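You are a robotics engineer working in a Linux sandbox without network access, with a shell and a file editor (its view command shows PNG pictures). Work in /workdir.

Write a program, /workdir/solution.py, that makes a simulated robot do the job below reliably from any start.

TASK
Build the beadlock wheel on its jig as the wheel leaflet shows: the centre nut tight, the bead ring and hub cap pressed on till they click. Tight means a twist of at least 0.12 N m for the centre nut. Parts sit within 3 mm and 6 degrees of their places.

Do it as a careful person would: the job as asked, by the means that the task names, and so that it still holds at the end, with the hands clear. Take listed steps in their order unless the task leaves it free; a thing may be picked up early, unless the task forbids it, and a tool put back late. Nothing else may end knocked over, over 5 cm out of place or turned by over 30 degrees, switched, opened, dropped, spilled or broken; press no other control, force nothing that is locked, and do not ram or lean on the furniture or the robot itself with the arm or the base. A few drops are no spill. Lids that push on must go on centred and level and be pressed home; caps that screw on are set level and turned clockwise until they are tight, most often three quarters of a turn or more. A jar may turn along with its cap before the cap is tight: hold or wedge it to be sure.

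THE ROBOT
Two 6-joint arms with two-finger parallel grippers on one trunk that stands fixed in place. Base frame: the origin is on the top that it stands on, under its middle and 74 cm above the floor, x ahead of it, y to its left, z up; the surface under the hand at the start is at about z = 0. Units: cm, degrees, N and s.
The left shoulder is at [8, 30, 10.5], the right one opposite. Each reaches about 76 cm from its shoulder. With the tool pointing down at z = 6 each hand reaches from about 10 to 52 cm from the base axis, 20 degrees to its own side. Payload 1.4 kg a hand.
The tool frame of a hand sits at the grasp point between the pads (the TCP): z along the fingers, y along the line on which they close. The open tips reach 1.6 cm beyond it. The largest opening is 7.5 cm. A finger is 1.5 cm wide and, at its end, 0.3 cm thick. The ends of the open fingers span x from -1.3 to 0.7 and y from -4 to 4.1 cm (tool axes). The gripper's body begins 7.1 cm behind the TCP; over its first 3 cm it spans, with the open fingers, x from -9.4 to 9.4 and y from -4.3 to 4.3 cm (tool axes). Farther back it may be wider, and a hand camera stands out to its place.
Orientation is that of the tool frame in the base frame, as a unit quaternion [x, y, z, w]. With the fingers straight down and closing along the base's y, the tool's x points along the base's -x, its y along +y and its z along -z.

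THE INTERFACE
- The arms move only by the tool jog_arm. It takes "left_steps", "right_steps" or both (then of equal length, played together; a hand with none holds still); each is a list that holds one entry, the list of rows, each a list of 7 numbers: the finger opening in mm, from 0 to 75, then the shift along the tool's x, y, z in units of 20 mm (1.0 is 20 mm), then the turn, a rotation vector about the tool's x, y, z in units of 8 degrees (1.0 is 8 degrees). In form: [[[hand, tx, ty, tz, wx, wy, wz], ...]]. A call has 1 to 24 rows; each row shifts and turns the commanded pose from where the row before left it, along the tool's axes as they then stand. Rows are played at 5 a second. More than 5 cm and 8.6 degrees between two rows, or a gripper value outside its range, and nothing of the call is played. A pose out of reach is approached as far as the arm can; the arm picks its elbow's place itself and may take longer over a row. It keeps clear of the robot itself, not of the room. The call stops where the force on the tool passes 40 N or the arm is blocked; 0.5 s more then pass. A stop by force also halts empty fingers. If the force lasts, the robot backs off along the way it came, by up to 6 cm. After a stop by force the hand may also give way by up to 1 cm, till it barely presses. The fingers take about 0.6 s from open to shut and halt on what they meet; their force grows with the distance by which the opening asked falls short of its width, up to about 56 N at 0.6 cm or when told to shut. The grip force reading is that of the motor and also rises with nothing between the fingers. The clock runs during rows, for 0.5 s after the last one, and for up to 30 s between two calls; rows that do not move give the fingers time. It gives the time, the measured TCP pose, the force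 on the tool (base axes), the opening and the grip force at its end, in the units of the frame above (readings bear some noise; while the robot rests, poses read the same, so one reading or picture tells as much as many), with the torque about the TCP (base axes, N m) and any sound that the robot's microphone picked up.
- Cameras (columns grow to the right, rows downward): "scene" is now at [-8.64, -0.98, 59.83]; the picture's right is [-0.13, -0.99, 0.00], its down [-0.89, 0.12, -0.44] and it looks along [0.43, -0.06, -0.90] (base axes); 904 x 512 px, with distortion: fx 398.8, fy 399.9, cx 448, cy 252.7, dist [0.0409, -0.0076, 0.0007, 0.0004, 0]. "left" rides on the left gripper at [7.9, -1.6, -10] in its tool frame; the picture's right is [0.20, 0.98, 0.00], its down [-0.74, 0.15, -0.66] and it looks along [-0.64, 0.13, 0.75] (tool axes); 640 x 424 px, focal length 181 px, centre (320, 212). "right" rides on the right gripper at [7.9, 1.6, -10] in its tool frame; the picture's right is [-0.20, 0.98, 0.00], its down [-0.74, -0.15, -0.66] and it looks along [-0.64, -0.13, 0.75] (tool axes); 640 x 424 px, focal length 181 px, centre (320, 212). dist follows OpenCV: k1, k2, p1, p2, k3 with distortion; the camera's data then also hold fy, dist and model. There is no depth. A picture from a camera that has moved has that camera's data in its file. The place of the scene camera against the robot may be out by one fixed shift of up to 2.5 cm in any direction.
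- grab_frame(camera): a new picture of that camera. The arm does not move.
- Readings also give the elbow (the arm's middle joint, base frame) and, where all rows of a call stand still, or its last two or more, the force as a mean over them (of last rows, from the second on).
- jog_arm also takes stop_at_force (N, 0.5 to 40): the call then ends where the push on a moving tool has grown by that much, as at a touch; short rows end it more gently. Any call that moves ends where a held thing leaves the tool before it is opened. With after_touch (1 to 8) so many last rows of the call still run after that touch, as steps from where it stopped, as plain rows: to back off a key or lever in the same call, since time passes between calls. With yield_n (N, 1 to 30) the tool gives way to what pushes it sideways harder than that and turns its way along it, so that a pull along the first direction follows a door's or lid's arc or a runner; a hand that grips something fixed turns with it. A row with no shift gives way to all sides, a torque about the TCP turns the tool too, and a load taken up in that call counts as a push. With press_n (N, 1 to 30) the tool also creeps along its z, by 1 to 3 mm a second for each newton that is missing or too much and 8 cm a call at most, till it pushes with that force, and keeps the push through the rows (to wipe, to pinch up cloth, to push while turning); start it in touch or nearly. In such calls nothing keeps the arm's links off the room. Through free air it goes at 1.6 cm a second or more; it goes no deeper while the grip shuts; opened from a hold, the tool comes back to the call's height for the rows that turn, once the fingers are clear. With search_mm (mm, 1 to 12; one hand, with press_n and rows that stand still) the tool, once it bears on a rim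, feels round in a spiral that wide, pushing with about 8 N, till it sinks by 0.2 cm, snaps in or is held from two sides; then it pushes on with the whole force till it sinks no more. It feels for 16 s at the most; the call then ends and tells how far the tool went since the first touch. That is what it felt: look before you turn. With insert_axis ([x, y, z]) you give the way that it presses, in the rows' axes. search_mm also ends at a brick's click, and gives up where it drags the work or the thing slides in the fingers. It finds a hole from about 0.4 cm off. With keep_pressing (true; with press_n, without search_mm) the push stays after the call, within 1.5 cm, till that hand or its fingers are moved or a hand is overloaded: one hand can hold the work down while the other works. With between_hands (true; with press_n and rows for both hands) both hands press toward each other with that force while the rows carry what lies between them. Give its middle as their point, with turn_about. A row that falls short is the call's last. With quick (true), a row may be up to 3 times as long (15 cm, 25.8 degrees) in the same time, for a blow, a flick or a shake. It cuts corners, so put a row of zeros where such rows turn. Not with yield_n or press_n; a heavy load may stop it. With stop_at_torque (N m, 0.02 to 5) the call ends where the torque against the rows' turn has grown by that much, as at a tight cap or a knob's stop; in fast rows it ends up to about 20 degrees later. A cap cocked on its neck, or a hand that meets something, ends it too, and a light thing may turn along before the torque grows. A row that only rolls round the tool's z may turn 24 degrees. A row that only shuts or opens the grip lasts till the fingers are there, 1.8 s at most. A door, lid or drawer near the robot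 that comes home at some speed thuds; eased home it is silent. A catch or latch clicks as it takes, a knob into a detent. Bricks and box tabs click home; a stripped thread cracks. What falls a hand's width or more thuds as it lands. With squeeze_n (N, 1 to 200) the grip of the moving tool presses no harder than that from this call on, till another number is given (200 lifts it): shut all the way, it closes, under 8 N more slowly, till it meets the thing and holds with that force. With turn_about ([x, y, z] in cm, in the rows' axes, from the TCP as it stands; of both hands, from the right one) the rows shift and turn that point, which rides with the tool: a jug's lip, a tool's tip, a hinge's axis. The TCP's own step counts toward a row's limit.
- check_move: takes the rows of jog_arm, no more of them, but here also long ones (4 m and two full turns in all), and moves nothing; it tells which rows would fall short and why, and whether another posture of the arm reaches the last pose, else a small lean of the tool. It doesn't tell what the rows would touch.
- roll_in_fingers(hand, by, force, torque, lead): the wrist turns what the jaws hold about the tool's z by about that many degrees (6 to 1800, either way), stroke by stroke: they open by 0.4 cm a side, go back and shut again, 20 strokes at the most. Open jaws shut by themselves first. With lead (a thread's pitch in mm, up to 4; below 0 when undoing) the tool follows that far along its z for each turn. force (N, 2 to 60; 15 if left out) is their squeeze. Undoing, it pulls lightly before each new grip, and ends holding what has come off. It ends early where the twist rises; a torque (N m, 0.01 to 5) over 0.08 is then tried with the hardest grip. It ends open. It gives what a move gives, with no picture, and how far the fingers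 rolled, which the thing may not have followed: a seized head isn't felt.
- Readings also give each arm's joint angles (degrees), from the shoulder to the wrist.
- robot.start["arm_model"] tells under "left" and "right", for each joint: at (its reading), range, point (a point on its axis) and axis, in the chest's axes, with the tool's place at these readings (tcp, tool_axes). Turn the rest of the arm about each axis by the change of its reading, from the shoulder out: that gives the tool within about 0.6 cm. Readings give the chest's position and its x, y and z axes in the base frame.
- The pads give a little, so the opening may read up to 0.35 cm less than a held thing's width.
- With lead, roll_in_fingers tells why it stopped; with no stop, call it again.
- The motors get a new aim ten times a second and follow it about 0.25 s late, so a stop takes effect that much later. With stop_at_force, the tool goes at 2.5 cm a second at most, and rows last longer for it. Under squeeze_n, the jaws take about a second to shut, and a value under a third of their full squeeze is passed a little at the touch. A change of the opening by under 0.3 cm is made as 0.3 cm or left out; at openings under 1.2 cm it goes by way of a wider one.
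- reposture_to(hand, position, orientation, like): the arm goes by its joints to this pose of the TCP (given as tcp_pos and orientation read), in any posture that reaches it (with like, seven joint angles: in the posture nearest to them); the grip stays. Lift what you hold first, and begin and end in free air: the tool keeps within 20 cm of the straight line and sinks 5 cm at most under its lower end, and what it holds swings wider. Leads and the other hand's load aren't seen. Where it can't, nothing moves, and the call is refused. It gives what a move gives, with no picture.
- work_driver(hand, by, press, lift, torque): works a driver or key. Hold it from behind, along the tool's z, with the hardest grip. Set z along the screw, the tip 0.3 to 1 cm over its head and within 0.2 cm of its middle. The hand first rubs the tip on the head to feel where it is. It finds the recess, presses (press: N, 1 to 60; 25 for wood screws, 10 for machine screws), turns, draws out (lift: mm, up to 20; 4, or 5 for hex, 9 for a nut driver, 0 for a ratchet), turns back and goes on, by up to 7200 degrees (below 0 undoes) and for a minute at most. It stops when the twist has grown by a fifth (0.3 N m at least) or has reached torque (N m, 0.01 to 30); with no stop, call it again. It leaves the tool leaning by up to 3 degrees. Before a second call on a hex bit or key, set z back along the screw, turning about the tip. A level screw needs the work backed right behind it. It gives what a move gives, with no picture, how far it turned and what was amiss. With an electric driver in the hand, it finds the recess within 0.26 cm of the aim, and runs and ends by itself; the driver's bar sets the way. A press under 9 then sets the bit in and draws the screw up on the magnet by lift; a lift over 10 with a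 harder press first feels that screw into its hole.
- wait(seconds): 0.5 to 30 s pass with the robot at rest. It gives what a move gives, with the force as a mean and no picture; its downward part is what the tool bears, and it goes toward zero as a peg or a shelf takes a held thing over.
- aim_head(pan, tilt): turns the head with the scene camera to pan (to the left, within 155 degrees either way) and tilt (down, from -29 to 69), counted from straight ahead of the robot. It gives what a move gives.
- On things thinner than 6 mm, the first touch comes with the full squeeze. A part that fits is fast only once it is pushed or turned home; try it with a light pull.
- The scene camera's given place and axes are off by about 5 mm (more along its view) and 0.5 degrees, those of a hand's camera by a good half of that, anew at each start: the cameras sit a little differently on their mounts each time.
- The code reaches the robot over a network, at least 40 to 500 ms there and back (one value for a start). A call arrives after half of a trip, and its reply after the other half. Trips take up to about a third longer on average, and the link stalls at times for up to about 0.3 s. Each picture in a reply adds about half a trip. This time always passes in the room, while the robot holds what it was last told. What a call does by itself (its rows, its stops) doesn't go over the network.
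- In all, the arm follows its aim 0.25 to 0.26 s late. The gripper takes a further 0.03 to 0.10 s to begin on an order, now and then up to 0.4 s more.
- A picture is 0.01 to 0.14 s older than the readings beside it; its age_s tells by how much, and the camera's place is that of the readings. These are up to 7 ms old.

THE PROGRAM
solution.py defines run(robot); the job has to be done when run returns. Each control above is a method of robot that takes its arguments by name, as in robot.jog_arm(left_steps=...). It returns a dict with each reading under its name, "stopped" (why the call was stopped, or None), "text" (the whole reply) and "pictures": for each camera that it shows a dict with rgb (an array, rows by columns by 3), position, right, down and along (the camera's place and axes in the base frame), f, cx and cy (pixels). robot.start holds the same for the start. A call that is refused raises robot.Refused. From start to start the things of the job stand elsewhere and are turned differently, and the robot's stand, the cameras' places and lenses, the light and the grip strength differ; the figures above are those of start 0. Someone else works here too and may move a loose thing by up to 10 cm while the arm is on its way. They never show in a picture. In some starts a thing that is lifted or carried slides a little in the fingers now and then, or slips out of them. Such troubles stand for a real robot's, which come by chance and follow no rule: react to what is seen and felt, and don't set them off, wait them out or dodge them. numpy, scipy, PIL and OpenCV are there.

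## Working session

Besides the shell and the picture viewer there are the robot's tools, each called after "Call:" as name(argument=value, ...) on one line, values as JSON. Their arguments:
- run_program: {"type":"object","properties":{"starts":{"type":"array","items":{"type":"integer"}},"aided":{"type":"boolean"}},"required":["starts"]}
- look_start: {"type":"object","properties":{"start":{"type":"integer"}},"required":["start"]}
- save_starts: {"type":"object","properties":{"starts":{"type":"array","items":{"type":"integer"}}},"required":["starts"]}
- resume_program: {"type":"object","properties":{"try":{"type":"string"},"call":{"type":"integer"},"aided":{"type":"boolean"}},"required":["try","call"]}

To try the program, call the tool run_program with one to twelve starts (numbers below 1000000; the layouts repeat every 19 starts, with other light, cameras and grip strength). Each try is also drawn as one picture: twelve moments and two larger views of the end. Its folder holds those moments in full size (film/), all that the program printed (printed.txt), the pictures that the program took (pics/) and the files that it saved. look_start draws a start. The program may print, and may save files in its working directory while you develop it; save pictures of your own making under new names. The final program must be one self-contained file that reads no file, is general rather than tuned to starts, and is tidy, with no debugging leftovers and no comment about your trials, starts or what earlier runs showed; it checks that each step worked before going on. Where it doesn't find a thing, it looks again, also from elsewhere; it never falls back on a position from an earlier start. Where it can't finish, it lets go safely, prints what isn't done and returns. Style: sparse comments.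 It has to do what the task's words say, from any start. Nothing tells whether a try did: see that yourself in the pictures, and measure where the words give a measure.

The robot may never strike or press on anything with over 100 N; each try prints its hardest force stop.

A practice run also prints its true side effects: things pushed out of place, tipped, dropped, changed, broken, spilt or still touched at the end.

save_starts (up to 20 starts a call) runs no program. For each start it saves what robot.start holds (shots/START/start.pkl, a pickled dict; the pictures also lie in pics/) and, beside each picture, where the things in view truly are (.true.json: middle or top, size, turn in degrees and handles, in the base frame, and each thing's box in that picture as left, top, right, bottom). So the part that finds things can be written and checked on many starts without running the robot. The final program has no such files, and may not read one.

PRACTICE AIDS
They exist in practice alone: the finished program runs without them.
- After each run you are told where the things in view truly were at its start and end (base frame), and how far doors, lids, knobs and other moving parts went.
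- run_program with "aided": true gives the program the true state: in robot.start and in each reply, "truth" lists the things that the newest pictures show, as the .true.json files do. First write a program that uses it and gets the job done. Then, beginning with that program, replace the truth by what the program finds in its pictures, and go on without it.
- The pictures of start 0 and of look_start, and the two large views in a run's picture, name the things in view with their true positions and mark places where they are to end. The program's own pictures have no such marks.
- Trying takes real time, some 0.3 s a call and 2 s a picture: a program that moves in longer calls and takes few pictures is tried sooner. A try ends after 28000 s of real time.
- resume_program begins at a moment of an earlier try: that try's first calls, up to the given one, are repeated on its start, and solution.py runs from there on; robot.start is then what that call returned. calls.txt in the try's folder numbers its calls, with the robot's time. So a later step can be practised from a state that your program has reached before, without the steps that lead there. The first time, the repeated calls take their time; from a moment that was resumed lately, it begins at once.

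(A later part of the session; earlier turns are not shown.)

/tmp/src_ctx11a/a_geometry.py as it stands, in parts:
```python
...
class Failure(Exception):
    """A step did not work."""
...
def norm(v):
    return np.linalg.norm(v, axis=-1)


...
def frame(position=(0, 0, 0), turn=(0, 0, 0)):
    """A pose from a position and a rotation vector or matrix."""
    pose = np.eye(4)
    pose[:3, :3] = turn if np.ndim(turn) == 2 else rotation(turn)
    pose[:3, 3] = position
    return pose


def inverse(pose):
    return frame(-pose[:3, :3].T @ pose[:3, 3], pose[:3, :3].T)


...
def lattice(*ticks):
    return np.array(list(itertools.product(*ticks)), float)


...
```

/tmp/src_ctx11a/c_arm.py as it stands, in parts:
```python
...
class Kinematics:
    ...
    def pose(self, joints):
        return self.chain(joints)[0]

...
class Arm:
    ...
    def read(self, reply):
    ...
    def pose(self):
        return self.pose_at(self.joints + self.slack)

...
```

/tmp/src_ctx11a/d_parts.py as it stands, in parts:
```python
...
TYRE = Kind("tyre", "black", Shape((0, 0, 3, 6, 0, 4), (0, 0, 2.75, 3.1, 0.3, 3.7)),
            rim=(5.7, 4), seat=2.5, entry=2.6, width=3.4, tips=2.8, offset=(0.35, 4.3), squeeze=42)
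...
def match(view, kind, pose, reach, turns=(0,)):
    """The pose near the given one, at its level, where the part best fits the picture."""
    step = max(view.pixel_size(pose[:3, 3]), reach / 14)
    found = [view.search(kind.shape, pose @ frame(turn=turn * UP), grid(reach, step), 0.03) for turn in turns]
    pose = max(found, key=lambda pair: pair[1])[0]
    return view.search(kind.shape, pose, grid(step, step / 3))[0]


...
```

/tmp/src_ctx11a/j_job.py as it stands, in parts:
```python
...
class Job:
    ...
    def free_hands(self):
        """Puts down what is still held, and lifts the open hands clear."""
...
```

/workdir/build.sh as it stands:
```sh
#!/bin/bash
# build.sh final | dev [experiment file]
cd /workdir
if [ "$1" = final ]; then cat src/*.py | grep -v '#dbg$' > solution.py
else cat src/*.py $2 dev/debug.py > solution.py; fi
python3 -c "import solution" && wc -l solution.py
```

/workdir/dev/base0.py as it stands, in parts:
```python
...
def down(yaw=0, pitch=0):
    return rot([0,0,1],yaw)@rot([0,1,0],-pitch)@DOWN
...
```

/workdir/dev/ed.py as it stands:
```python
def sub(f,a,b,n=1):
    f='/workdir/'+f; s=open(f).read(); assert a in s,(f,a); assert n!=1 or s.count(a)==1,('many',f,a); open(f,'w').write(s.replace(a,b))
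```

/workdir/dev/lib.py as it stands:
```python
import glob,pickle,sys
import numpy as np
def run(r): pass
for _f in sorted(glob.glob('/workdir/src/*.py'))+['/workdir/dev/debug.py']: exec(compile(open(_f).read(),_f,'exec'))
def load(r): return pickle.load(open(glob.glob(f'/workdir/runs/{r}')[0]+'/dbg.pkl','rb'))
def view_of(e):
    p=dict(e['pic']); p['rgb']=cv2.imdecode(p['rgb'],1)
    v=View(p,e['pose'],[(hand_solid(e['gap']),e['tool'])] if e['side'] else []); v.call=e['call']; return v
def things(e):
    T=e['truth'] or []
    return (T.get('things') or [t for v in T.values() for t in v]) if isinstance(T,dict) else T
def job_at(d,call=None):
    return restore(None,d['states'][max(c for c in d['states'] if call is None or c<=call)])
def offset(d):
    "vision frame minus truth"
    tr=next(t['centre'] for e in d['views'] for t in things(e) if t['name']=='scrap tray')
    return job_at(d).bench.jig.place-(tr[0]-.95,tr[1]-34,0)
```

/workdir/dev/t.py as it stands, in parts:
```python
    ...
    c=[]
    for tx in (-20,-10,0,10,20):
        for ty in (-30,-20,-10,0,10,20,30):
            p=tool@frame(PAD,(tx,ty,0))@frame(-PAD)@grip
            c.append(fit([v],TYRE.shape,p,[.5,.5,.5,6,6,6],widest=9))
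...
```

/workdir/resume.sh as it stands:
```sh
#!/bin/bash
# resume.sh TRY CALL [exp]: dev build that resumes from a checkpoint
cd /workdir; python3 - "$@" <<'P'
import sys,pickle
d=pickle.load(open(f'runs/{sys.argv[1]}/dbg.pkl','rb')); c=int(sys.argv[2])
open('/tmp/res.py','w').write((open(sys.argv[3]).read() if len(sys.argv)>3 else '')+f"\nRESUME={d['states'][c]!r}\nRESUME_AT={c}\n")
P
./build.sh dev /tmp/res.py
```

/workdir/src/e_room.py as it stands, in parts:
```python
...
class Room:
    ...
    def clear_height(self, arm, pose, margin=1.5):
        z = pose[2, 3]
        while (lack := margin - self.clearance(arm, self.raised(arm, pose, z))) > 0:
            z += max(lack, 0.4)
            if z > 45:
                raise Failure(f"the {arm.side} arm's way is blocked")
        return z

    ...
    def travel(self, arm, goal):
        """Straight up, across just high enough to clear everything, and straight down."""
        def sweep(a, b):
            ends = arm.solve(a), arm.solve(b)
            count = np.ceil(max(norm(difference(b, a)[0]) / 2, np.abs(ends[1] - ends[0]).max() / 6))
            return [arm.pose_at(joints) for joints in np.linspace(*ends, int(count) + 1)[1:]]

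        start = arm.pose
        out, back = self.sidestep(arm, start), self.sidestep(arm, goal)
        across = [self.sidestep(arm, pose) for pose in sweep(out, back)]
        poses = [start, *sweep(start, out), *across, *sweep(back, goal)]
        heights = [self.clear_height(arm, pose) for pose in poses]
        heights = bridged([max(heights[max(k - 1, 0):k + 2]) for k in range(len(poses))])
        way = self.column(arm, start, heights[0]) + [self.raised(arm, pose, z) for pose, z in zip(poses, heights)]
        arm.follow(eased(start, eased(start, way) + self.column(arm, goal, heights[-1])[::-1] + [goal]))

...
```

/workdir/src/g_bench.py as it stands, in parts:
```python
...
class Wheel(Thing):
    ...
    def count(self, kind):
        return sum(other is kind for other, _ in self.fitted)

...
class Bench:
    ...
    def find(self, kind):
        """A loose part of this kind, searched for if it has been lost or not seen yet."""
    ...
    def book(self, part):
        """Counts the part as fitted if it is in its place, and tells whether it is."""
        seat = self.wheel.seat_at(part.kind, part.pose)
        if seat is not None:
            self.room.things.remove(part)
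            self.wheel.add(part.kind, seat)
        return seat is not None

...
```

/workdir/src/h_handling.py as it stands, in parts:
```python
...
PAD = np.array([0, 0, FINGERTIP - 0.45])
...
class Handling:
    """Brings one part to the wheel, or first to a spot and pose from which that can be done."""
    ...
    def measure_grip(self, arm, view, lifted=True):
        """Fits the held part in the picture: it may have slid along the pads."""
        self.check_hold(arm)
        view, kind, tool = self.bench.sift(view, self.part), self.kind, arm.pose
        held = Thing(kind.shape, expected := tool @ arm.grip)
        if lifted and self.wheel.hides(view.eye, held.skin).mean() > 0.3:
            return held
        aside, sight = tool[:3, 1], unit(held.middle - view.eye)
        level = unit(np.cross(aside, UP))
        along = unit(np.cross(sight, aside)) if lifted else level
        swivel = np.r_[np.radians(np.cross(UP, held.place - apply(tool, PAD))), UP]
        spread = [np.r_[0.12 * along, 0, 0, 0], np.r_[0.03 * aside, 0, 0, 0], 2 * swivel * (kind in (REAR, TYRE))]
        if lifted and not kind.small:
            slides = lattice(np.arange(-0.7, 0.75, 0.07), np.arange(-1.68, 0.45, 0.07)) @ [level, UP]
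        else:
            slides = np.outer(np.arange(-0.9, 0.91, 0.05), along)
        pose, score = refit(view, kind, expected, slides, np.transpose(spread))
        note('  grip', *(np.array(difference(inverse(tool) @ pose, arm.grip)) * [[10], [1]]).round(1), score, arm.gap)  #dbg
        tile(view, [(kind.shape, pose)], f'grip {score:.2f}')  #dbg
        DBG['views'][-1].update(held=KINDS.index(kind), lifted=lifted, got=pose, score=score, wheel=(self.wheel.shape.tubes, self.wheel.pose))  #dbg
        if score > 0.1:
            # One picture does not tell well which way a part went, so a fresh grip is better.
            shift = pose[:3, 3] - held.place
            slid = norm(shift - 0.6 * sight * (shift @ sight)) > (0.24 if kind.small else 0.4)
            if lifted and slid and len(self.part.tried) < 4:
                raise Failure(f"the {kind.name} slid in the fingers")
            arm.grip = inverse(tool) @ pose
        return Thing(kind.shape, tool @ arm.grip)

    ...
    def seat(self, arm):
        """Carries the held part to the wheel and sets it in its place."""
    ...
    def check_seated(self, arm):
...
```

Call:
resume_program(try="055_start124", call=200, aided=true)

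```text
start 124: the program ran to its end; ended at 389 s after 3 calls; force stops 0; side effects: none; picture: runs/057_start124/film.png
truly, at the start (base frame, cm): rear rim half middle [17.2, 0.9, 3.3], turned -71.0 degrees; brass weight middle [14.3, -25.6, 1.1], turned -47.0 degrees; brass weight middle [46.6, -3.8, 1.1], turned -40.0 degrees; brass weight middle [24.2, -8.9, 1.1], turned 65.0 degrees; brass weight middle [33.1, -30.6, 1.1], turned -144.0 degrees; inner ring middle [27.5, 13.1, 1.3], turned 59.0 degrees; crawler tyre middle [41.8, 16.7, 2.0], turned 134.0 degrees; front rim half middle [16.8, 14.5, 1.0], turned 151.0 degrees; bead ring middle [32.1, -13.8, 0.5], turned -132.0 degrees; centre nut middle [37.8, 0.5, 0.5], turned 42.0 degrees; hub cap middle [41.5, -14.5, 0.6], turned -2.0 degrees; thumb nut middle [42.2, 31.9, 0.6], turned -90.0 degrees; thumb nut middle [42.2, 36.9, 0.6], turned -90.0 degrees; scrap tray middle [30.2, 32.9, 1.1], turned -90.0 degrees; gearbox cover middle [41.7, 47.4, 1.7], turned -90.0 degrees; gearbox leaflet middle [63.1, 48.4, 13.3], turned -90.0 degrees
truly, at the end (base frame, cm): rear rim half middle [29.2, -1.1, 5.5], turned -90.0 degrees; brass weight middle [30.2, -2.1, 4.0], turned -102.0 degrees; brass weight middle [30.2, 0.0, 4.0], turned -29.0 degrees; brass weight middle [28.1, -2.1, 4.0], turned 91.0 degrees; brass weight middle [28.1, 0.0, 4.0], turned -53.0 degrees; inner ring middle [29.1, -1.1, 3.8], turned 44.0 degrees; crawler tyre middle [39.4, 12.4, 2.0], turned 127.0 degrees; front rim half middle [16.8, 14.5, 1.0], turned 151.0 degrees; bead ring middle [32.1, -13.8, 0.5], turned -132.0 degrees; centre nut middle [37.8, 0.5, 0.5], turned 42.0 degrees; hub cap middle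 [41.5, -14.5, 0.6], turned -2.0 degrees; thumb nut middle [42.2, 31.9, 0.6], turned -90.0 degrees; scrap tray middle [30.2, 32.9, 1.1], turned -90.0 degrees; thumb nut middle [42.2, 36.9, 0.6], turned -90.0 degrees; wheel leaflet middle [62.3, -2.3, 13.3], turned -88.0 degrees; gearbox cover middle [41.7, 47.4, 1.7], turned -90.0 degrees
0 [42.94 19.1   5.58] 0 [-2.   0.5 -1.7] 3.42 [('rear', [29.2, -1.1, 5.5], 0), ('craw', [41.1, 14.8, 3.2], 0)]
play(aims + [aim], **options)
    ~~~~~~~~~^^^^^^^^^^^^^^^^^^^^^^^^^
  File "solution.py", line 2096, in chunks
    play(aims[k:k + CH], **o); arm.look()
    ~~~~^^^^^^^^^^^^^^^^^^^^^
  File "solution.py", line 565, in play
    raise Stopped(trouble)
<run_path>.Stopped: stopped in row 4 (left hand): the held thing left the tool; the commanded pose is now the measured one

During handling of the above exception, another exception occurred:

Traceback (most recent call last):
  File "solution.py", line 2175, in run
    try: _run(Spy(robot))
         ~~~~^^^^^^^^^^^^
  File "solution.py", line 2080, in run
    checkpoint(job, 'end')  #dbg
    ~~~~~~~~~~^^^^^^^^^^^^
  File "solution.py", line 2147, in checkpoint
    f = io.BytesIO(); P(f).dump(job); DBG['states'][DBG['calls']] = f.getvalue()
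                      ~~~~~~~~~^^^^^
AttributeError: Can't get local object '_build.<locals>.chunks'

calls 208 pics 1 cpu 0
```

```bash
cd /workdir/dev; python - <<'E'
s=open('t.py').read()
s=s.replace("for tx in (-20,-10,0,10,20):","for tx,dz,dx in lattice((-15,0,15),(0,.7,1.4),(-.7,0,.7)):").replace("for ty in (-30,-20,-10,0,10,20,30):","for ty in (0,8,16,24):").replace("frame(PAD,(tx,ty,0))","frame(PAD+(dx,0,dz),(tx,ty,0))")
open('t.py','w').write(s)
E
python t.py 055_start124 234 238
```

```text
234 tool [43.91 20.33  4.44] tyre [41.66 16.7   0.25] tilt 1.5 0.36
   238 tool [30.3   2.77 10.15] shift [-1.47  0.8  -0.71] turn(tool) [-3.09 15.64 -0.19] low -2.37 0.29 0.02
```

View /workdir/v/a.png

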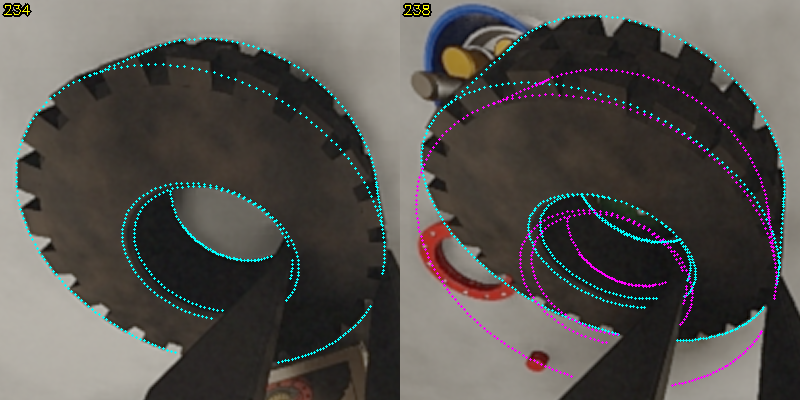

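```bash
cd /workdir/dev; grep -n "grip" ../src/h_handling.py | grep dbg | cut -c1-260; cat > t2.py <<'E'
import glob,re,collections,numpy as np
S=collections.defaultdict(list)
for f in sorted(glob.glob('../runs/0[345]*/notes.txt')):
    r=f.split('/')[2]
    if r<'036': continue
    kind=None; first=None
    for l in open(f):
        m=re.match(r'\[(\d+)\] plan (.*?) (left|right) ',l)
        if m: kind=m[2]
        if '] gripped' in l: first=None
        m=re.match(r'\[(\d+)\]   grip \[.*\] (-?[\d.]+) ([\d.]+)',l)
        if m:
            s=float(m[2])
            if first is None: first=s
            else: S[kind].append((s,first,r,m[1]))
for k,v in S.items():
    a=np.array([x[:2] for x in v]); print(k,len(v),np.percentile(a[:,0],[1,5,50]).round(2),np.percentile(a[:,1],[1,5,50]).round(2),[x for x in sorted(v) if x[0]<=.11][:6])
E
python t2.py
```

```text
158:        note('gripped', arm.gap, arm.reply[arm.side + '_grip_force'], difference(arm.pose, grasp)[0] * 10)  #dbg
193:        note('gripped', arm.gap, difference(arm.pose, pinch)[0] * 10)  #dbg
219:        note('  grip', *(np.array(difference(inverse(tool) @ pose, arm.grip)) * [[10], [1]]).round(1), score, arm.gap)  #dbg
220:        tile(view, [(kind.shape, pose)], f'grip {score:.2f}')  #dbg
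298:        note('put down', self.part.place, tilt_of(goal @ arm.grip), 180 - tilt_of(goal), difference(arm.pose, goal)[0] * 10, arm.force)  #dbg
rear rim half 49 [0.18 0.19 0.31] [0.16 0.23 0.32] []
brass weight 285 [0.16 0.18 0.3 ] [0.12 0.17 0.33] [(0.1, 0.36, '054_start78', '143')]
inner ring 61 [0.23 0.25 0.3 ] [0.21 0.23 0.32] []
tyre 52 [0.26 0.28 0.34] [0.29 0.31 0.36] []
front rim half 55 [0.12 0.14 0.22] [0.12 0.14 0.23] [(0.11, 0.15, '042_start48', '281')]
bead ring 53 [0.23 0.25 0.38] [0.18 0.21 0.35] []
centre nut 46 [0.14 0.16 0.34] [0.07 0.13 0.4 ] []
hub cap 69 [0.04 0.06 0.18] [0.07 0.12 0.38] [(0.04, 0.15, '048_start66', '412'), (0.04, 0.27, '039_start40', '597'), (0.05, 0.17, '053_start76', '442'), (0.06, 0.18, '036_start37', '450'), (0.06, 0.22, '039_start41', '530'), (0.07, 0.1, '048_start68', '399')]
```

```bash
cd /workdir; sed -n 216,232p src/h_handling.py | cut -c1-170; python - <<'E'
import sys; sys.path.insert(0,'dev')
from ed import sub
sub('src/e_room.py','''        """Straight up, across just high enough to clear everything, and straight down."""''','''        """Straight up, across just high enough to clear everything even if the load slides, and straight down."""''')
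sub('src/e_room.py',"""        heights = [self.clear_height(arm, pose) for pose in poses]
""","""        droop = 0 if arm.load is None else 0.4 * arm.load.shape.radius
        heights = [self.clear_height(arm, pose, 1.5 + droop) for pose in poses]
""")
sub('src/h_handling.py',"""        if score > 0.1:
            # One picture does not tell well which way a part went, so a fresh grip is better.
            shift = pose[:3, 3] - held.place
            slid = norm(shift - 0.6 * sight * (shift @ sight)) > (0.24 if kind.small else 0.4)
            if lifted and slid and len(self.part.tried) < 4:
                raise Failure(f"the {kind.name} slid in the fingers")
            arm.grip = inverse(tool) @ pose
""","""        seen, shift = score > 0.1, pose[:3, 3] - held.place
        moved = norm(shift - 0.6 * sight * (shift @ sight)) > (0.24 if kind.small else 0.4)
        slid = moved if seen else not kind.small
        # One picture does not tell well which way a part went, so a fresh grip is better.
        if lifted and slid and len(self.part.tried) < 4:
            raise Failure(f"the {kind.name} slid in the fingers")
        if seen:
            arm.grip = inverse(tool) @ pose
""")
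E
cd dev; (python mock.py 0 1 2 3 4 5 6 7 8 > /tmp/m1.txt &  python mock.py 9 10 11 12 13 14 15 16 17 18 > /tmp/m2.txt; wait); cat /tmp/m1.txt /tmp/m2.txt > /tmp/mock_after2.txt; diff <(sed 's/ lE.*$//' /tmp/mock_after.txt) <(sed 's/ lE.*$//' /tmp/mock_after2.txt); sed 's/ .* lE/ lE/' /tmp/mock_after2.txt | paste - - 
```

```text
        else:
            slides = np.outer(np.arange(-0.9, 0.91, 0.05), along)
        pose, score = refit(view, kind, expected, slides, np.transpose(spread))
        note('  grip', *(np.array(difference(inverse(tool) @ pose, arm.grip)) * [[10], [1]]).round(1), score, arm.gap)  #dbg
        tile(view, [(kind.shape, pose)], f'grip {score:.2f}')  #dbg
        DBG['views'][-1].update(held=KINDS.index(kind), lifted=lifted, got=pose, score=score, wheel=(self.wheel.shape.tubes, self.wheel.pose))  #dbg
        if score > 0.1:
            # One picture does not tell well which way a part went, so a fresh grip is better.
            shift = pose[:3, 3] - held.place
            slid = norm(shift - 0.6 * sight * (shift @ sight)) > (0.24 if kind.small else 0.4)
            if lifted and slid and len(self.part.tried) < 4:
                raise Failure(f"the {kind.name} slid in the fingers")
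            arm.grip = inverse(tool) @ pose
        return Thing(kind.shape, tool @ arm.grip)

    def line_up(self, arm, seat, offset):
        """Holds the part just over its seat, by sight. Returns the tool's pose for the part seated."""
1c1
< 0 lr re:l-0 br:r-0 br:r8 br:l-0 br:r-0 in:l-8L2.1 ty:l-0 fr:l-0 be:l16 ce:r8 hu:r8
---
> 0 lr re:l-0 br:r-0 br:r-0 br:l-0 br:r8 in:l-8L2.1 ty:l-0 fr:l-0 be:l16 ce:r8 hu:r8
8c8
< 7 lr re:l-0 br:l-0 br:r-0 br:r8 br:l-0 in:l-0 ty:l-0 fr:l16 be:r8 ce:r8 hu:r8
---
> 7 lr re:l-0 br:l-0 br:r-0 br:r-0 br:r8 in:l-0 ty:l-0 fr:l16 be:r8 ce:r8 hu:r8
0 lE1.1(18,-12) rE4.1(57,-15) W11.2 925 5 11	1 lE-0.0(0,7) rE1.6(63,-8) W10.8 755 1 5
2 lE0.6(10,-13) rE0.9(15,-12) W15.0 944 2 11	3 lE0.7(10,-13) rE0.6(9,-13) W11.7 864 5 11
4 lE4.0(71,-14) rE3.5(35,-18) W11.3 841 6 10	5 lE4.7(69,-15) rE1.6(24,-13) W12.3 960 14 12
6 lE2.3(34,-13) rE5.5(68,-18) W12.3 1024 20 12	7 lE2.7(51,-12) rE1.4(50,-8) W13.6 866 1 11
8 lE1.4(22,-12) rE0.6(9,-12) W11.0 903 4 12	9 lE2.8(39,-14) rE1.6(16,-17) W11.5 972 0 10
10 lE4.2(51,-16) rE0.8(12,-13) W12.5 960 6 11	11 lE-0.0(-0,12) rE6.2(69,-19) W9.9 787 8 8
12 lE2.2(46,-11) rE3.3(34,-17) W10.6 866 8 12	13 lE4.7(63,-16) rE4.9(57,-17) W12.9 853 20 11
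14 lE0.9(13,-13) rE0.6(9,-12) W15.6 969 4 11	15 lE0.9(16,-11) rE0.6(11,-11) W11.5 921 0 11
16 lE6.2(74,-19) rE0.7(12,-12) W10.8 937 13 12	17 lE1.4(23,-13) rE2.1(26,-15) W13.1 842 4 10
18 lE1.8(44,-10) rE2.0(27,-14) W14.6 935 12 12	
```

```bash
cd /workdir; cat > exp/watch.py <<'E'
_b = Job.build
def _build(s):
    arm = s.room.arms[0]
    for a in s.room.arms: a.read(a.robot.start); a.aim = a.joints
    arm.opening = 0
    part = s.bench.find(TYRE); h = Handling(s.bench, part)
    arm.load, arm.grip = part, inverse(arm.pose) @ part.pose
    arm.grip[1, 3] = np.sign(arm.grip[1, 3]) * 4.3
    try:
        h.seat(arm); h.check_seated(arm); s.bench.book(part)
    except Failure as e:
        print('T', e); s.free_hands()
    _b(s)
Job.build = _build
_steps = Job.steps_left
Job.steps_left = lambda s: [] if s.bench.wheel.count(TYRE) else _steps(s)
E
./resume.sh 056_start124 205 exp/watch.py
```

```text
2177 solution.py
```

Call:
resume_program(try="055_start124", call=200, aided=true)

```text
start 124: the program ran to its end; ended at 556 s after 61 calls; force stops 0; side effects: none; picture: runs/058_start124/film.png
truly, at the start (base frame, cm): rear rim half middle [17.2, 0.9, 3.3], turned -71.0 degrees; brass weight middle [14.3, -25.6, 1.1], turned -47.0 degrees; brass weight middle [46.6, -3.8, 1.1], turned -40.0 degrees; brass weight middle [24.2, -8.9, 1.1], turned 65.0 degrees; brass weight middle [33.1, -30.6, 1.1], turned -144.0 degrees; inner ring middle [27.5, 13.1, 1.3], turned 59.0 degrees; crawler tyre middle [41.8, 16.7, 2.0], turned 134.0 degrees; front rim half middle [16.8, 14.5, 1.0], turned 151.0 degrees; bead ring middle [32.1, -13.8, 0.5], turned -132.0 degrees; centre nut middle [37.8, 0.5, 0.5], turned 42.0 degrees; hub cap middle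 [41.5, -14.5, 0.6], turned -2.0 degrees; thumb nut middle [42.2, 31.9, 0.6], turned -90.0 degrees; thumb nut middle [42.2, 36.9, 0.6], turned -90.0 degrees; scrap tray middle [30.2, 32.9, 1.1], turned -90.0 degrees; gearbox cover middle [41.7, 47.4, 1.7], turned -90.0 degrees; gearbox leaflet middle [63.1, 48.4, 13.3], turned -90.0 degrees
truly, at the end (base frame, cm): rear rim half middle [29.2, -1.1, 5.5], turned -90.0 degrees; brass weight middle [30.2, -2.2, 4.0], turned -103.0 degrees; brass weight middle [30.2, -0.1, 4.0], turned -29.0 degrees; brass weight middle [28.1, -2.2, 4.0], turned 91.0 degrees; brass weight middle [28.1, -0.1, 4.0], turned -53.0 degrees; inner ring middle [29.2, -1.2, 3.8], turned 44.0 degrees; crawler tyre middle [29.3, -1.1, 4.5], turned 139.0 degrees; front rim half middle [16.8, 14.5, 1.0], turned 151.0 degrees; bead ring middle [32.1, -13.8, 0.5], turned -132.0 degrees; hub cap middle [41.5, -14.5, 0.6], turned -2.0 degrees; scrap tray middle [30.2, 32.9, 1.1], turned -90.0 degrees; thumb nut middle [42.2, 31.9, 0.6], turned -90.0 degrees; thumb nut middle [42.2, 36.9, 0.6], turned -90.0 degrees; gearbox cover middle [41.7, 47.4, 1.7], turned -90.0 degrees; output gear middle [37.2, 65.4, 0.9], turned -90.0 degrees; gearbox leaflet middle [63.1, 48.4, 13.3], turned -90.0 degrees
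T stopped in row 8 (left hand): the held thing left the tool; the commanded pose is now the measured one
Trouble: stopped in row 5 (left hand): the held thing left the tool; the commanded pose is now the measured one.
The wheel is built.
calls 266 pics 15 cpu 73
```

```bash
cd /workdir; ./build.sh final; awk 'length>120' solution.py; cp solution.py /tmp/solution_059.py
```

```text
2039 solution.py
```

Call:
run_program(starts=[140,141,142,143,144,145,146,147])

```text
start 140: the program ran to its end; ended at 980 s after 434 calls; force stops 0; side effects: none; picture: runs/059_start140/film.png
truly, at the start (base frame, cm): rear rim half middle [15.0, 2.8, 3.3], turned 175.0 degrees; brass weight middle [14.9, 13.7, 1.1], turned 70.0 degrees; brass weight middle [31.9, -14.2, 1.1], turned 148.0 degrees; brass weight middle [41.2, -23.2, 1.1], turned 163.0 degrees; brass weight middle [29.9, -7.2, 1.1], turned -114.0 degrees; inner ring middle [37.8, 8.5, 1.3], turned -155.0 degrees; crawler tyre middle [40.0, 21.3, 2.0], turned 10.0 degrees; front rim half middle [48.1, 6.2, 1.0], turned -150.0 degrees; bead ring middle [44.9, -7.5, 0.5], turned 125.0 degrees; centre nut middle [19.2, -12.3, 0.5], turned 93.0 degrees; hub cap middle [25.8, -22.3, 0.6], turned 49.0 degrees; thumb nut middle [42.2, 36.9, 0.6], turned -90.0 degrees; thumb nut middle [42.2, 41.9, 0.6], turned -90.0 degrees; scrap tray middle [30.2, 37.9, 1.1], turned -90.0 degrees; gearbox cover middle [41.7, 52.4, 1.7], turned -90.0 degrees; gearbox leaflet middle [63.1, 53.4, 13.3], turned -90.0 degrees
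truly, at the end (base frame, cm): rear rim half middle [29.2, 3.9, 5.5], turned 180.0 degrees; brass weight middle [28.2, 2.8, 4.0], turned 162.0 degrees; brass weight middle [30.3, 5.0, 4.0], turned -112.0 degrees; inner ring middle [29.2, 3.9, 3.8], turned -171.0 degrees; crawler tyre middle [29.3, 3.9, 4.5], turned 38.0 degrees; front rim half middle [29.3, 3.9, 6.1], turned -172.0 degrees; bead ring middle [29.3, 3.9, 7.0], turned 139.0 degrees; centre nut middle [29.2, 3.9, 7.6], turned 87.0 degrees; hub cap middle [29.2, 3.9, 8.8], turned 125.0 degrees; scrap tray middle [30.2, 37.9, 1.1], turned -90.0 degrees; thumb nut middle [42.2, 36.9, 0.6], turned -90.0 degrees; gearbox cover middle [41.7, 52.4, 1.7], turned -90.0 degrees
The wheel is built.

start 141: the program ran to its end; ended at 919 s after 459 calls; force stops 0; side effects: none; picture: runs/059_start141/film.png
truly, at the start (base frame, cm): rear rim half middle [25.9, 24.2, 3.3], turned -49.0 degrees; brass weight middle [50.3, 2.9, 1.1], turned 28.0 degrees; brass weight middle [12.2, -0.4, 1.1], turned 123.0 degrees; brass weight middle [33.8, -5.5, 1.1], turned 169.0 degrees; brass weight middle [48.6, -17.3, 1.1], turned -1.0 degrees; inner ring middle [15.4, 9.5, 1.3], turned 115.0 degrees; crawler tyre middle [38.4, 23.8, 2.0], turned 180.0 degrees; front rim half middle [30.2, 12.1, 1.0], turned 12.0 degrees; bead ring middle [32.4, -24.0, 0.5], turned 144.0 degrees; centre nut middle [19.4, -3.3, 0.5], turned -57.0 degrees; hub cap middle [18.5, 0.7, 0.6], turned 24.0 degrees; thumb nut middle [42.2, 36.9, 0.6], turned -90.0 degrees; thumb nut middle [42.2, 41.9, 0.6], turned -90.0 degrees; scrap tray middle [30.2, 37.9, 1.1], turned -90.0 degrees; gearbox cover middle [41.7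, 52.4, 1.7], turned -90.0 degrees; gearbox leaflet middle [63.1, 53.4, 13.3], turned -90.0 degrees
truly, at the end (base frame, cm): rear rim half middle [29.2, 3.9, 5.5], turned 0.0 degrees; brass weight middle [28.2, 2.8, 4.0], turned 173.0 degrees; brass weight middle [30.2, 5.0, 4.0], turned 28.0 degrees; inner ring middle [29.2, 3.9, 3.8], turned 117.0 degrees; crawler tyre middle [29.1, 3.8, 4.5], turned 164.0 degrees; front rim half middle [29.2, 3.8, 6.1], turned 3.0 degrees; bead ring middle [29.2, 3.8, 7.0], turned -168.0 degrees; centre nut middle [29.2, 3.9, 7.6], turned 37.0 degrees; hub cap middle [29.2, 3.9, 8.8], turned 38.0 degrees; scrap tray middle [30.2, 37.9, 1.1], turned -90.0 degrees; thumb nut middle [42.2, 36.9, 0.6], turned -90.0 degrees; gearbox cover middle [41.7, 52.4, 1.7], turned -90.0 degrees
The wheel is built.

start 142: the program ran to its end; ended at 1037 s after 461 calls; force stops 0; side effects: none; picture: runs/059_start142/film.png
truly, at the start (base frame, cm): rear rim half middle [26.0, -10.9, 3.3], turned 85.0 degrees; brass weight middle [17.5, -2.9, 1.1], turned -66.0 degrees; brass weight middle [23.4, -23.3, 1.1], turned -5.0 degrees; brass weight middle [44.3, 3.2, 1.1], turned -98.0 degrees; brass weight middle [27.0, -24.3, 1.1], turned 167.0 degrees; inner ring middle [14.8, 3.2, 1.3], turned 135.0 degrees; crawler tyre middle [43.7, 23.2, 2.0], turned 51.0 degrees; front rim half middle [44.9, -20.3, 1.0], turned -36.0 degrees; bead ring middle [17.2, 16.8, 0.5], turned -4.0 degrees; centre nut middle [39.3, -12.3, 0.5], turned 58.0 degrees; hub cap middle [47.8, -8.9, 0.6], turned 109.0 degrees; thumb nut middle [42.2, 36.9, 0.6], turned -90.0 degrees; thumb nut middle [42.2, 41.9, 0.6], turned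 -90.0 degrees; scrap tray middle [30.2, 37.9, 1.1], turned -90.0 degrees; gearbox cover middle [41.7, 52.4, 1.7], turned -90.0 degrees; gearbox leaflet middle [63.1, 53.4, 13.3], turned -90.0 degrees
truly, at the end (base frame, cm): rear rim half middle [29.2, 3.9, 5.5], turned 90.0 degrees; brass weight middle [28.1, 2.8, 4.0], turned -59.0 degrees; brass weight middle [30.2, 5.0, 4.0], turned 79.0 degrees; inner ring middle [29.1, 3.9, 3.8], turned 165.0 degrees; crawler tyre middle [29.2, 3.8, 4.5], turned 21.0 degrees; front rim half middle [29.1, 3.9, 6.1], turned 21.0 degrees; bead ring middle [29.1, 3.9, 7.0], turned -49.0 degrees; centre nut middle [29.2, 3.9, 7.6], turned 79.0 degrees; hub cap middle [29.2, 3.9, 8.8], turned 138.0 degrees; scrap tray middle [30.2, 37.9, 1.1], turned -90.0 degrees; thumb nut middle [42.2, 36.9, 0.6], turned -90.0 degrees; thumb nut middle [42.2, 41.9, 0.6], turned -90.0 degrees; gearbox cover middle [41.7, 52.4, 1.7], turned -90.0 degrees
The wheel is built.

start 143: the program ran to its end; ended at 940 s after 457 calls; force stops 0; side effects: none; picture: runs/059_start143/film.png
truly, at the start (base frame, cm): rear rim half middle [17.2, 0.9, 3.3], turned -71.0 degrees; brass weight middle [14.3, -25.6, 1.1], turned -47.0 degrees; brass weight middle [46.6, -3.8, 1.1], turned -40.0 degrees; brass weight middle [24.2, -8.9, 1.1], turned 65.0 degrees; brass weight middle [33.1, -30.6, 1.1], turned -144.0 degrees; inner ring middle [27.5, 13.1, 1.3], turned 59.0 degrees; crawler tyre middle [41.8, 16.7, 2.0], turned 134.0 degrees; front rim half middle [16.8, 14.5, 1.0], turned 151.0 degrees; bead ring middle [32.1, -13.8, 0.5], turned -132.0 degrees; centre nut middle [37.8, 0.5, 0.5], turned 42.0 degrees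; hub cap middle [41.5, -14.5, 0.6], turned -2.0 degrees; thumb nut middle [42.2, 31.9, 0.6], turned -90.0 degrees; thumb nut middle [42.2, 36.9, 0.6], turned -90.0 degrees; scrap tray middle [30.2, 32.9, 1.1], turned -90.0 degrees; gearbox cover middle [41.7, 47.4, 1.7], turned -90.0 degrees; gearbox leaflet middle [63.1, 48.4, 13.3], turned -90.0 degrees
truly, at the end (base frame, cm): rear rim half middle [29.2, -1.1, 5.5], turned -90.0 degrees; brass weight middle [30.3, -2.2, 4.0], turned -103.0 degrees; brass weight middle [28.1, -0.1, 4.0], turned -7.0 degrees; inner ring middle [29.2, -1.2, 3.8], turned 44.0 degrees; crawler tyre middle [29.2, -1.3, 4.5], turned 149.0 degrees; front rim half middle [29.2, -1.2, 6.1], turned 96.0 degrees; bead ring middle [29.2, -1.2, 7.0], turned -102.0 degrees; centre nut middle [29.2, -1.1, 7.6], turned 51.0 degrees; hub cap middle [29.2, -1.1, 8.8], turned 28.0 degrees; scrap tray middle [30.2, 32.9, 1.1], turned -90.0 degrees; thumb nut middle [42.2, 31.9, 0.6], turned -90.0 degrees; thumb nut middle [42.2, 36.9, 0.6], turned -90.0 degrees; gearbox cover middle [41.7, 47.4, 1.7], turned -90.0 degrees; output gear middle [37.2, 65.4, 0.9], turned -90.0 degrees; gearbox leaflet middle [63.1, 48.4, 13.3], turned -90.0 degrees
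The wheel is built.

start 144: the program ran to its end; ended at 744 s after 402 calls; force stops 0; side effects: none; picture: runs/059_start144/film.png
truly, at the start (base frame, cm): rear rim half middle [2.9, -11.2, 3.3], turned -38.0 degrees; brass weight middle [15.5, 5.9, 1.1], turned 169.0 degrees; brass weight middle [39.7, -6.4, 1.1], turned -10.0 degrees; brass weight middle [33.5, -8.2, 1.1], turned 178.0 degrees; brass weight middle [28.0, -37.1, 1.1], turned -58.0 degrees; inner ring middle [24.1, 10.1, 1.3], turned -120.0 degrees; crawler tyre middle [37.2, 4.4, 2.0], turned -156.0 degrees; front rim half middle [33.2, -14.4, 1.0], turned -98.0 degrees; bead ring middle [23.6, -0.8, 0.5], turned -49.0 degrees; centre nut middle [24.7, -22.6, 0.5], turned -111.0 degrees; hub cap middle [43.8, -13.6, 0.6], turned 124.0 degrees; thumb nut middle [37.2, 26.9, 0.6], turned -90.0 degrees; gearbox cover middle [36.7, 37.4, 1.7], turned -90.0 degrees; thumb nut middle [37.2, 21.9, 0.6], turned -90.0 degrees; scrap tray middle [25.2, 22.9, 1.1], turned -90.0 degrees; gearbox leaflet middle [58.1, 38.4, 13.3], turned -90.0 degrees
truly, at the end (base frame, cm): inner ring middle [24.2, -11.1, 3.8], turned -91.0 degrees; crawler tyre middle [24.1, -11.1, 4.5], turned -140.0 degrees; front rim half middle [24.2, -11.1, 6.1], turned -23.0 degrees; bead ring middle [24.2, -11.1, 7.0], turned -65.0 degrees; centre nut middle [24.2, -11.1, 7.6], turned -62.0 degrees; hub cap middle [24.2, -11.1, 8.8], turned 93.0 degrees; scrap tray middle [25.2, 22.9, 1.1], turned -90.0 degrees; gearbox cover middle [36.7, 37.4, 1.7], turned -90.0 degrees; thumb nut middle [37.2, 26.9, 0.6], turned -90.0 degrees; thumb nut middle [37.2, 21.9, 0.6], turned -90.0 degrees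; output gear middle [32.2, 55.4, 0.9], turned -90.0 degrees; gearbox leaflet middle [58.1, 38.4, 13.3], turned -90.0 degrees; wheel leaflet middle [58.1, -12.1, 13.3], turned -90.0 degrees
The wheel is built.

start 145: the program ran to its end; ended at 932 s after 454 calls; force stops 0; side effects: none; picture: runs/059_start145/film.png
truly, at the start (base frame, cm): rear rim half middle [17.2, -18.3, 3.3], turned 27.0 degrees; brass weight middle [18.9, -25.8, 1.1], turned -71.0 degrees; brass weight middle [27.4, -26.7, 1.1], turned 169.0 degrees; brass weight middle [42.0, -3.9, 1.1], turned -126.0 degrees; brass weight middle [47.8, -17.7, 1.1], turned -126.0 degrees; inner ring middle [18.9, 13.0, 1.3], turned 108.0 degrees; crawler tyre middle [39.4, 12.8, 2.0], turned 46.0 degrees; front rim half middle [16.1, 0.2, 1.0], turned 161.0 degrees; bead ring middle [29.9, -20.6, 0.5], turned -155.0 degrees; centre nut middle [26.6, 8.1, 0.5], turned 136.0 degrees; hub cap middle [33.8, -34.0, 0.6], turned -155.0 degrees; thumb nut middle [42.2, 31.9, 0.6], turned -90.0 degrees; thumb nut middle [42.2, 26.9, 0.6], turned -90.0 degrees; scrap tray middle [30.2, 27.9, 1.1], turned -90.0 degrees; gearbox cover middle [41.7, 42.4, 1.7], turned -90.0 degrees; gearbox leaflet middle [63.1, 43.4, 13.3], turned -90.0 degrees
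truly, at the end (base frame, cm): rear rim half middle [29.2, -6.1, 5.5], turned 90.0 degrees; brass weight middle [28.1, -5.1, 4.0], turned -55.0 degrees; brass weight middle [30.2, -7.2, 4.0], turned 118.0 degrees; brass weight middle [30.3, -5.1, 4.0], turned -140.0 degrees; brass weight middle [28.2, -7.2, 4.0], turned -88.0 degrees; inner ring middle [29.2, -6.1, 3.8], turned 63.0 degrees; crawler tyre middle [29.3, -6.1, 4.5], turned 17.0 degrees; front rim half middle [29.2, -6.1, 6.1], turned 131.0 degrees; bead ring middle [29.2, -6.1, 6.9], turned -142.0 degrees; centre nut middle [29.2, -6.1, 7.6], turned 35.0 degrees; hub cap middle [29.2, -6.1, 8.8], turned 174.0 degrees; scrap tray middle [30.2, 27.9, 1.1], turned -90.0 degrees; thumb nut middle [42.2, 31.9, 0.6], turned -90.0 degrees; thumb nut middle [42.2, 26.9, 0.6], turned -90.0 degrees; gearbox cover middle [41.7, 42.4, 1.7], turned -90.0 degrees; output gear middle [37.2, 60.4, 0.9], turned -90.0 degrees
The wheel is built.

start 146: the program ran to its end; ended at 910 s after 466 calls; force stops 0; side effects: none; picture: runs/059_start146/film.png
truly, at the start (base frame, cm): rear rim half middle [14.9, 5.5, 3.3], turned -49.0 degrees; brass weight middle [41.7, 4.6, 1.1], turned -75.0 degrees; brass weight middle [7.5, 14.8, 1.1], turned 23.0 degrees; brass weight middle [10.1, -16.8, 1.1], turned -116.0 degrees; brass weight middle [32.5, -3.4, 1.1], turned -134.0 degrees; inner ring middle [23.0, 15.4, 1.3], turned 107.0 degrees; crawler tyre middle [35.1, 14.6, 2.0], turned 166.0 degrees; front rim half middle [13.4, -4.7, 1.0], turned -153.0 degrees; bead ring middle [33.6, -14.6, 0.5], turned 30.0 degrees; centre nut middle [25.2, 8.3, 0.5], turned 95.0 degrees; hub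 cap middle [18.0, -21.8, 0.6], turned -46.0 degrees; thumb nut middle [37.2, 31.9, 0.6], turned -90.0 degrees; thumb nut middle [37.2, 36.9, 0.6], turned -90.0 degrees; scrap tray middle [25.2, 32.9, 1.1], turned -90.0 degrees; gearbox cover middle [36.7, 47.4, 1.7], turned -90.0 degrees; gearbox leaflet middle [58.1, 48.4, 13.3], turned -90.0 degrees
truly, at the end (base frame, cm): rear rim half middle [24.2, -1.1, 5.5], turned -90.0 degrees; brass weight middle [23.1, 0.0, 4.0], turned -50.0 degrees; brass weight middle [25.2, 0.0, 4.0], turned -88.0 degrees; brass weight middle [25.2, -2.1, 4.0], turned -98.0 degrees; inner ring middle [24.2, -1.0, 3.8], turned 62.0 degrees; crawler tyre middle [24.2, -1.0, 4.5], turned 179.0 degrees; front rim half middle [24.1, -1.0, 6.1], turned 133.0 degrees; bead ring middle [24.1, -1.0, 6.9], turned 44.0 degrees; centre nut middle [24.2, -1.1, 7.6], turned 35.0 degrees; hub cap middle [24.2, -1.1, 8.8], turned -167.0 degrees; scrap tray middle [25.2, 32.9, 1.1], turned -90.0 degrees; thumb nut middle [37.2, 31.9, 0.6], turned -90.0 degrees; thumb nut middle [37.2, 36.9, 0.6], turned -90.0 degrees; gearbox cover middle [36.7, 47.4, 1.7], turned -90.0 degrees; gearbox leaflet middle [58.1, 48.4, 13.3], turned -90.0 degrees; output gear middle [32.2, 65.4, 0.9], turned -90.0 degrees
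The wheel is built.

start 147: the program ran to its end; ended at 1054 s after 472 calls; force stops 0; side effects: none; picture: runs/059_start147/film.png
truly, at the start (base frame, cm): rear rim half middle [11.3, 2.1, 3.3], turned -174.0 degrees; brass weight middle [34.8, -17.6, 1.1], turned -71.0 degrees; brass weight middle [31.2, -14.5, 1.1], turned -101.0 degrees; brass weight middle [41.4, -22.9, 1.1], turned -59.0 degrees; brass weight middle [38.9, -15.1, 1.1], turned -173.0 degrees; inner ring middle [24.1, -8.8, 1.3], turned 134.0 degrees; crawler tyre middle [40.3, 19.4, 2.0], turned -80.0 degrees; front rim half middle [37.6, 6.8, 1.0], turned 69.0 degrees; bead ring middle [39.8, -6.3, 0.5], turned 57.0 degrees; centre nut middle [32.6, -6.4, 0.5], turned -13.0 degrees; hub cap middle [34.9, -22.5, 0.6], turned 61.0 degrees; thumb nut middle [42.2, 36.9, 0.6], turned -90.0 degrees; thumb nut middle [42.2, 41.9, 0.6], turned -90.0 degrees; scrap tray middle [30.2, 37.9, 1.1], turned -90.0 degrees; gearbox cover middle [41.7, 52.4, 1.7], turned -90.0 degrees; gearbox leaflet middle [63.1, 53.4, 13.3], turned -90.0 degrees
truly, at the end (base frame, cm): rear rim half middle [29.2, 3.9, 5.5], turned -180.0 degrees; brass weight middle [30.2, 5.0, 4.0], turned -86.0 degrees; brass weight middle [28.1, 2.8, 4.0], turned -156.0 degrees; inner ring middle [29.1, 3.9, 3.8], turned 134.0 degrees; crawler tyre middle [29.2, 3.8, 4.5], turned -67.0 degrees; front rim half middle [29.1, 3.9, 6.1], turned 84.0 degrees; bead ring middle [29.1, 3.9, 6.9], turned 72.0 degrees; centre nut middle [29.2, 3.9, 7.6], turned 24.0 degrees; hub cap middle [29.2, 3.9, 8.8], turned 105.0 degrees; scrap tray middle [30.2, 37.9, 1.1], turned -90.0 degrees; thumb nut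 middle [42.2, 36.9, 0.6], turned -90.0 degrees; thumb nut middle [42.2, 41.9, 0.6], turned -90.0 degrees; gearbox cover middle [41.7, 52.4, 1.7], turned -90.0 degrees
The wheel is built.
```

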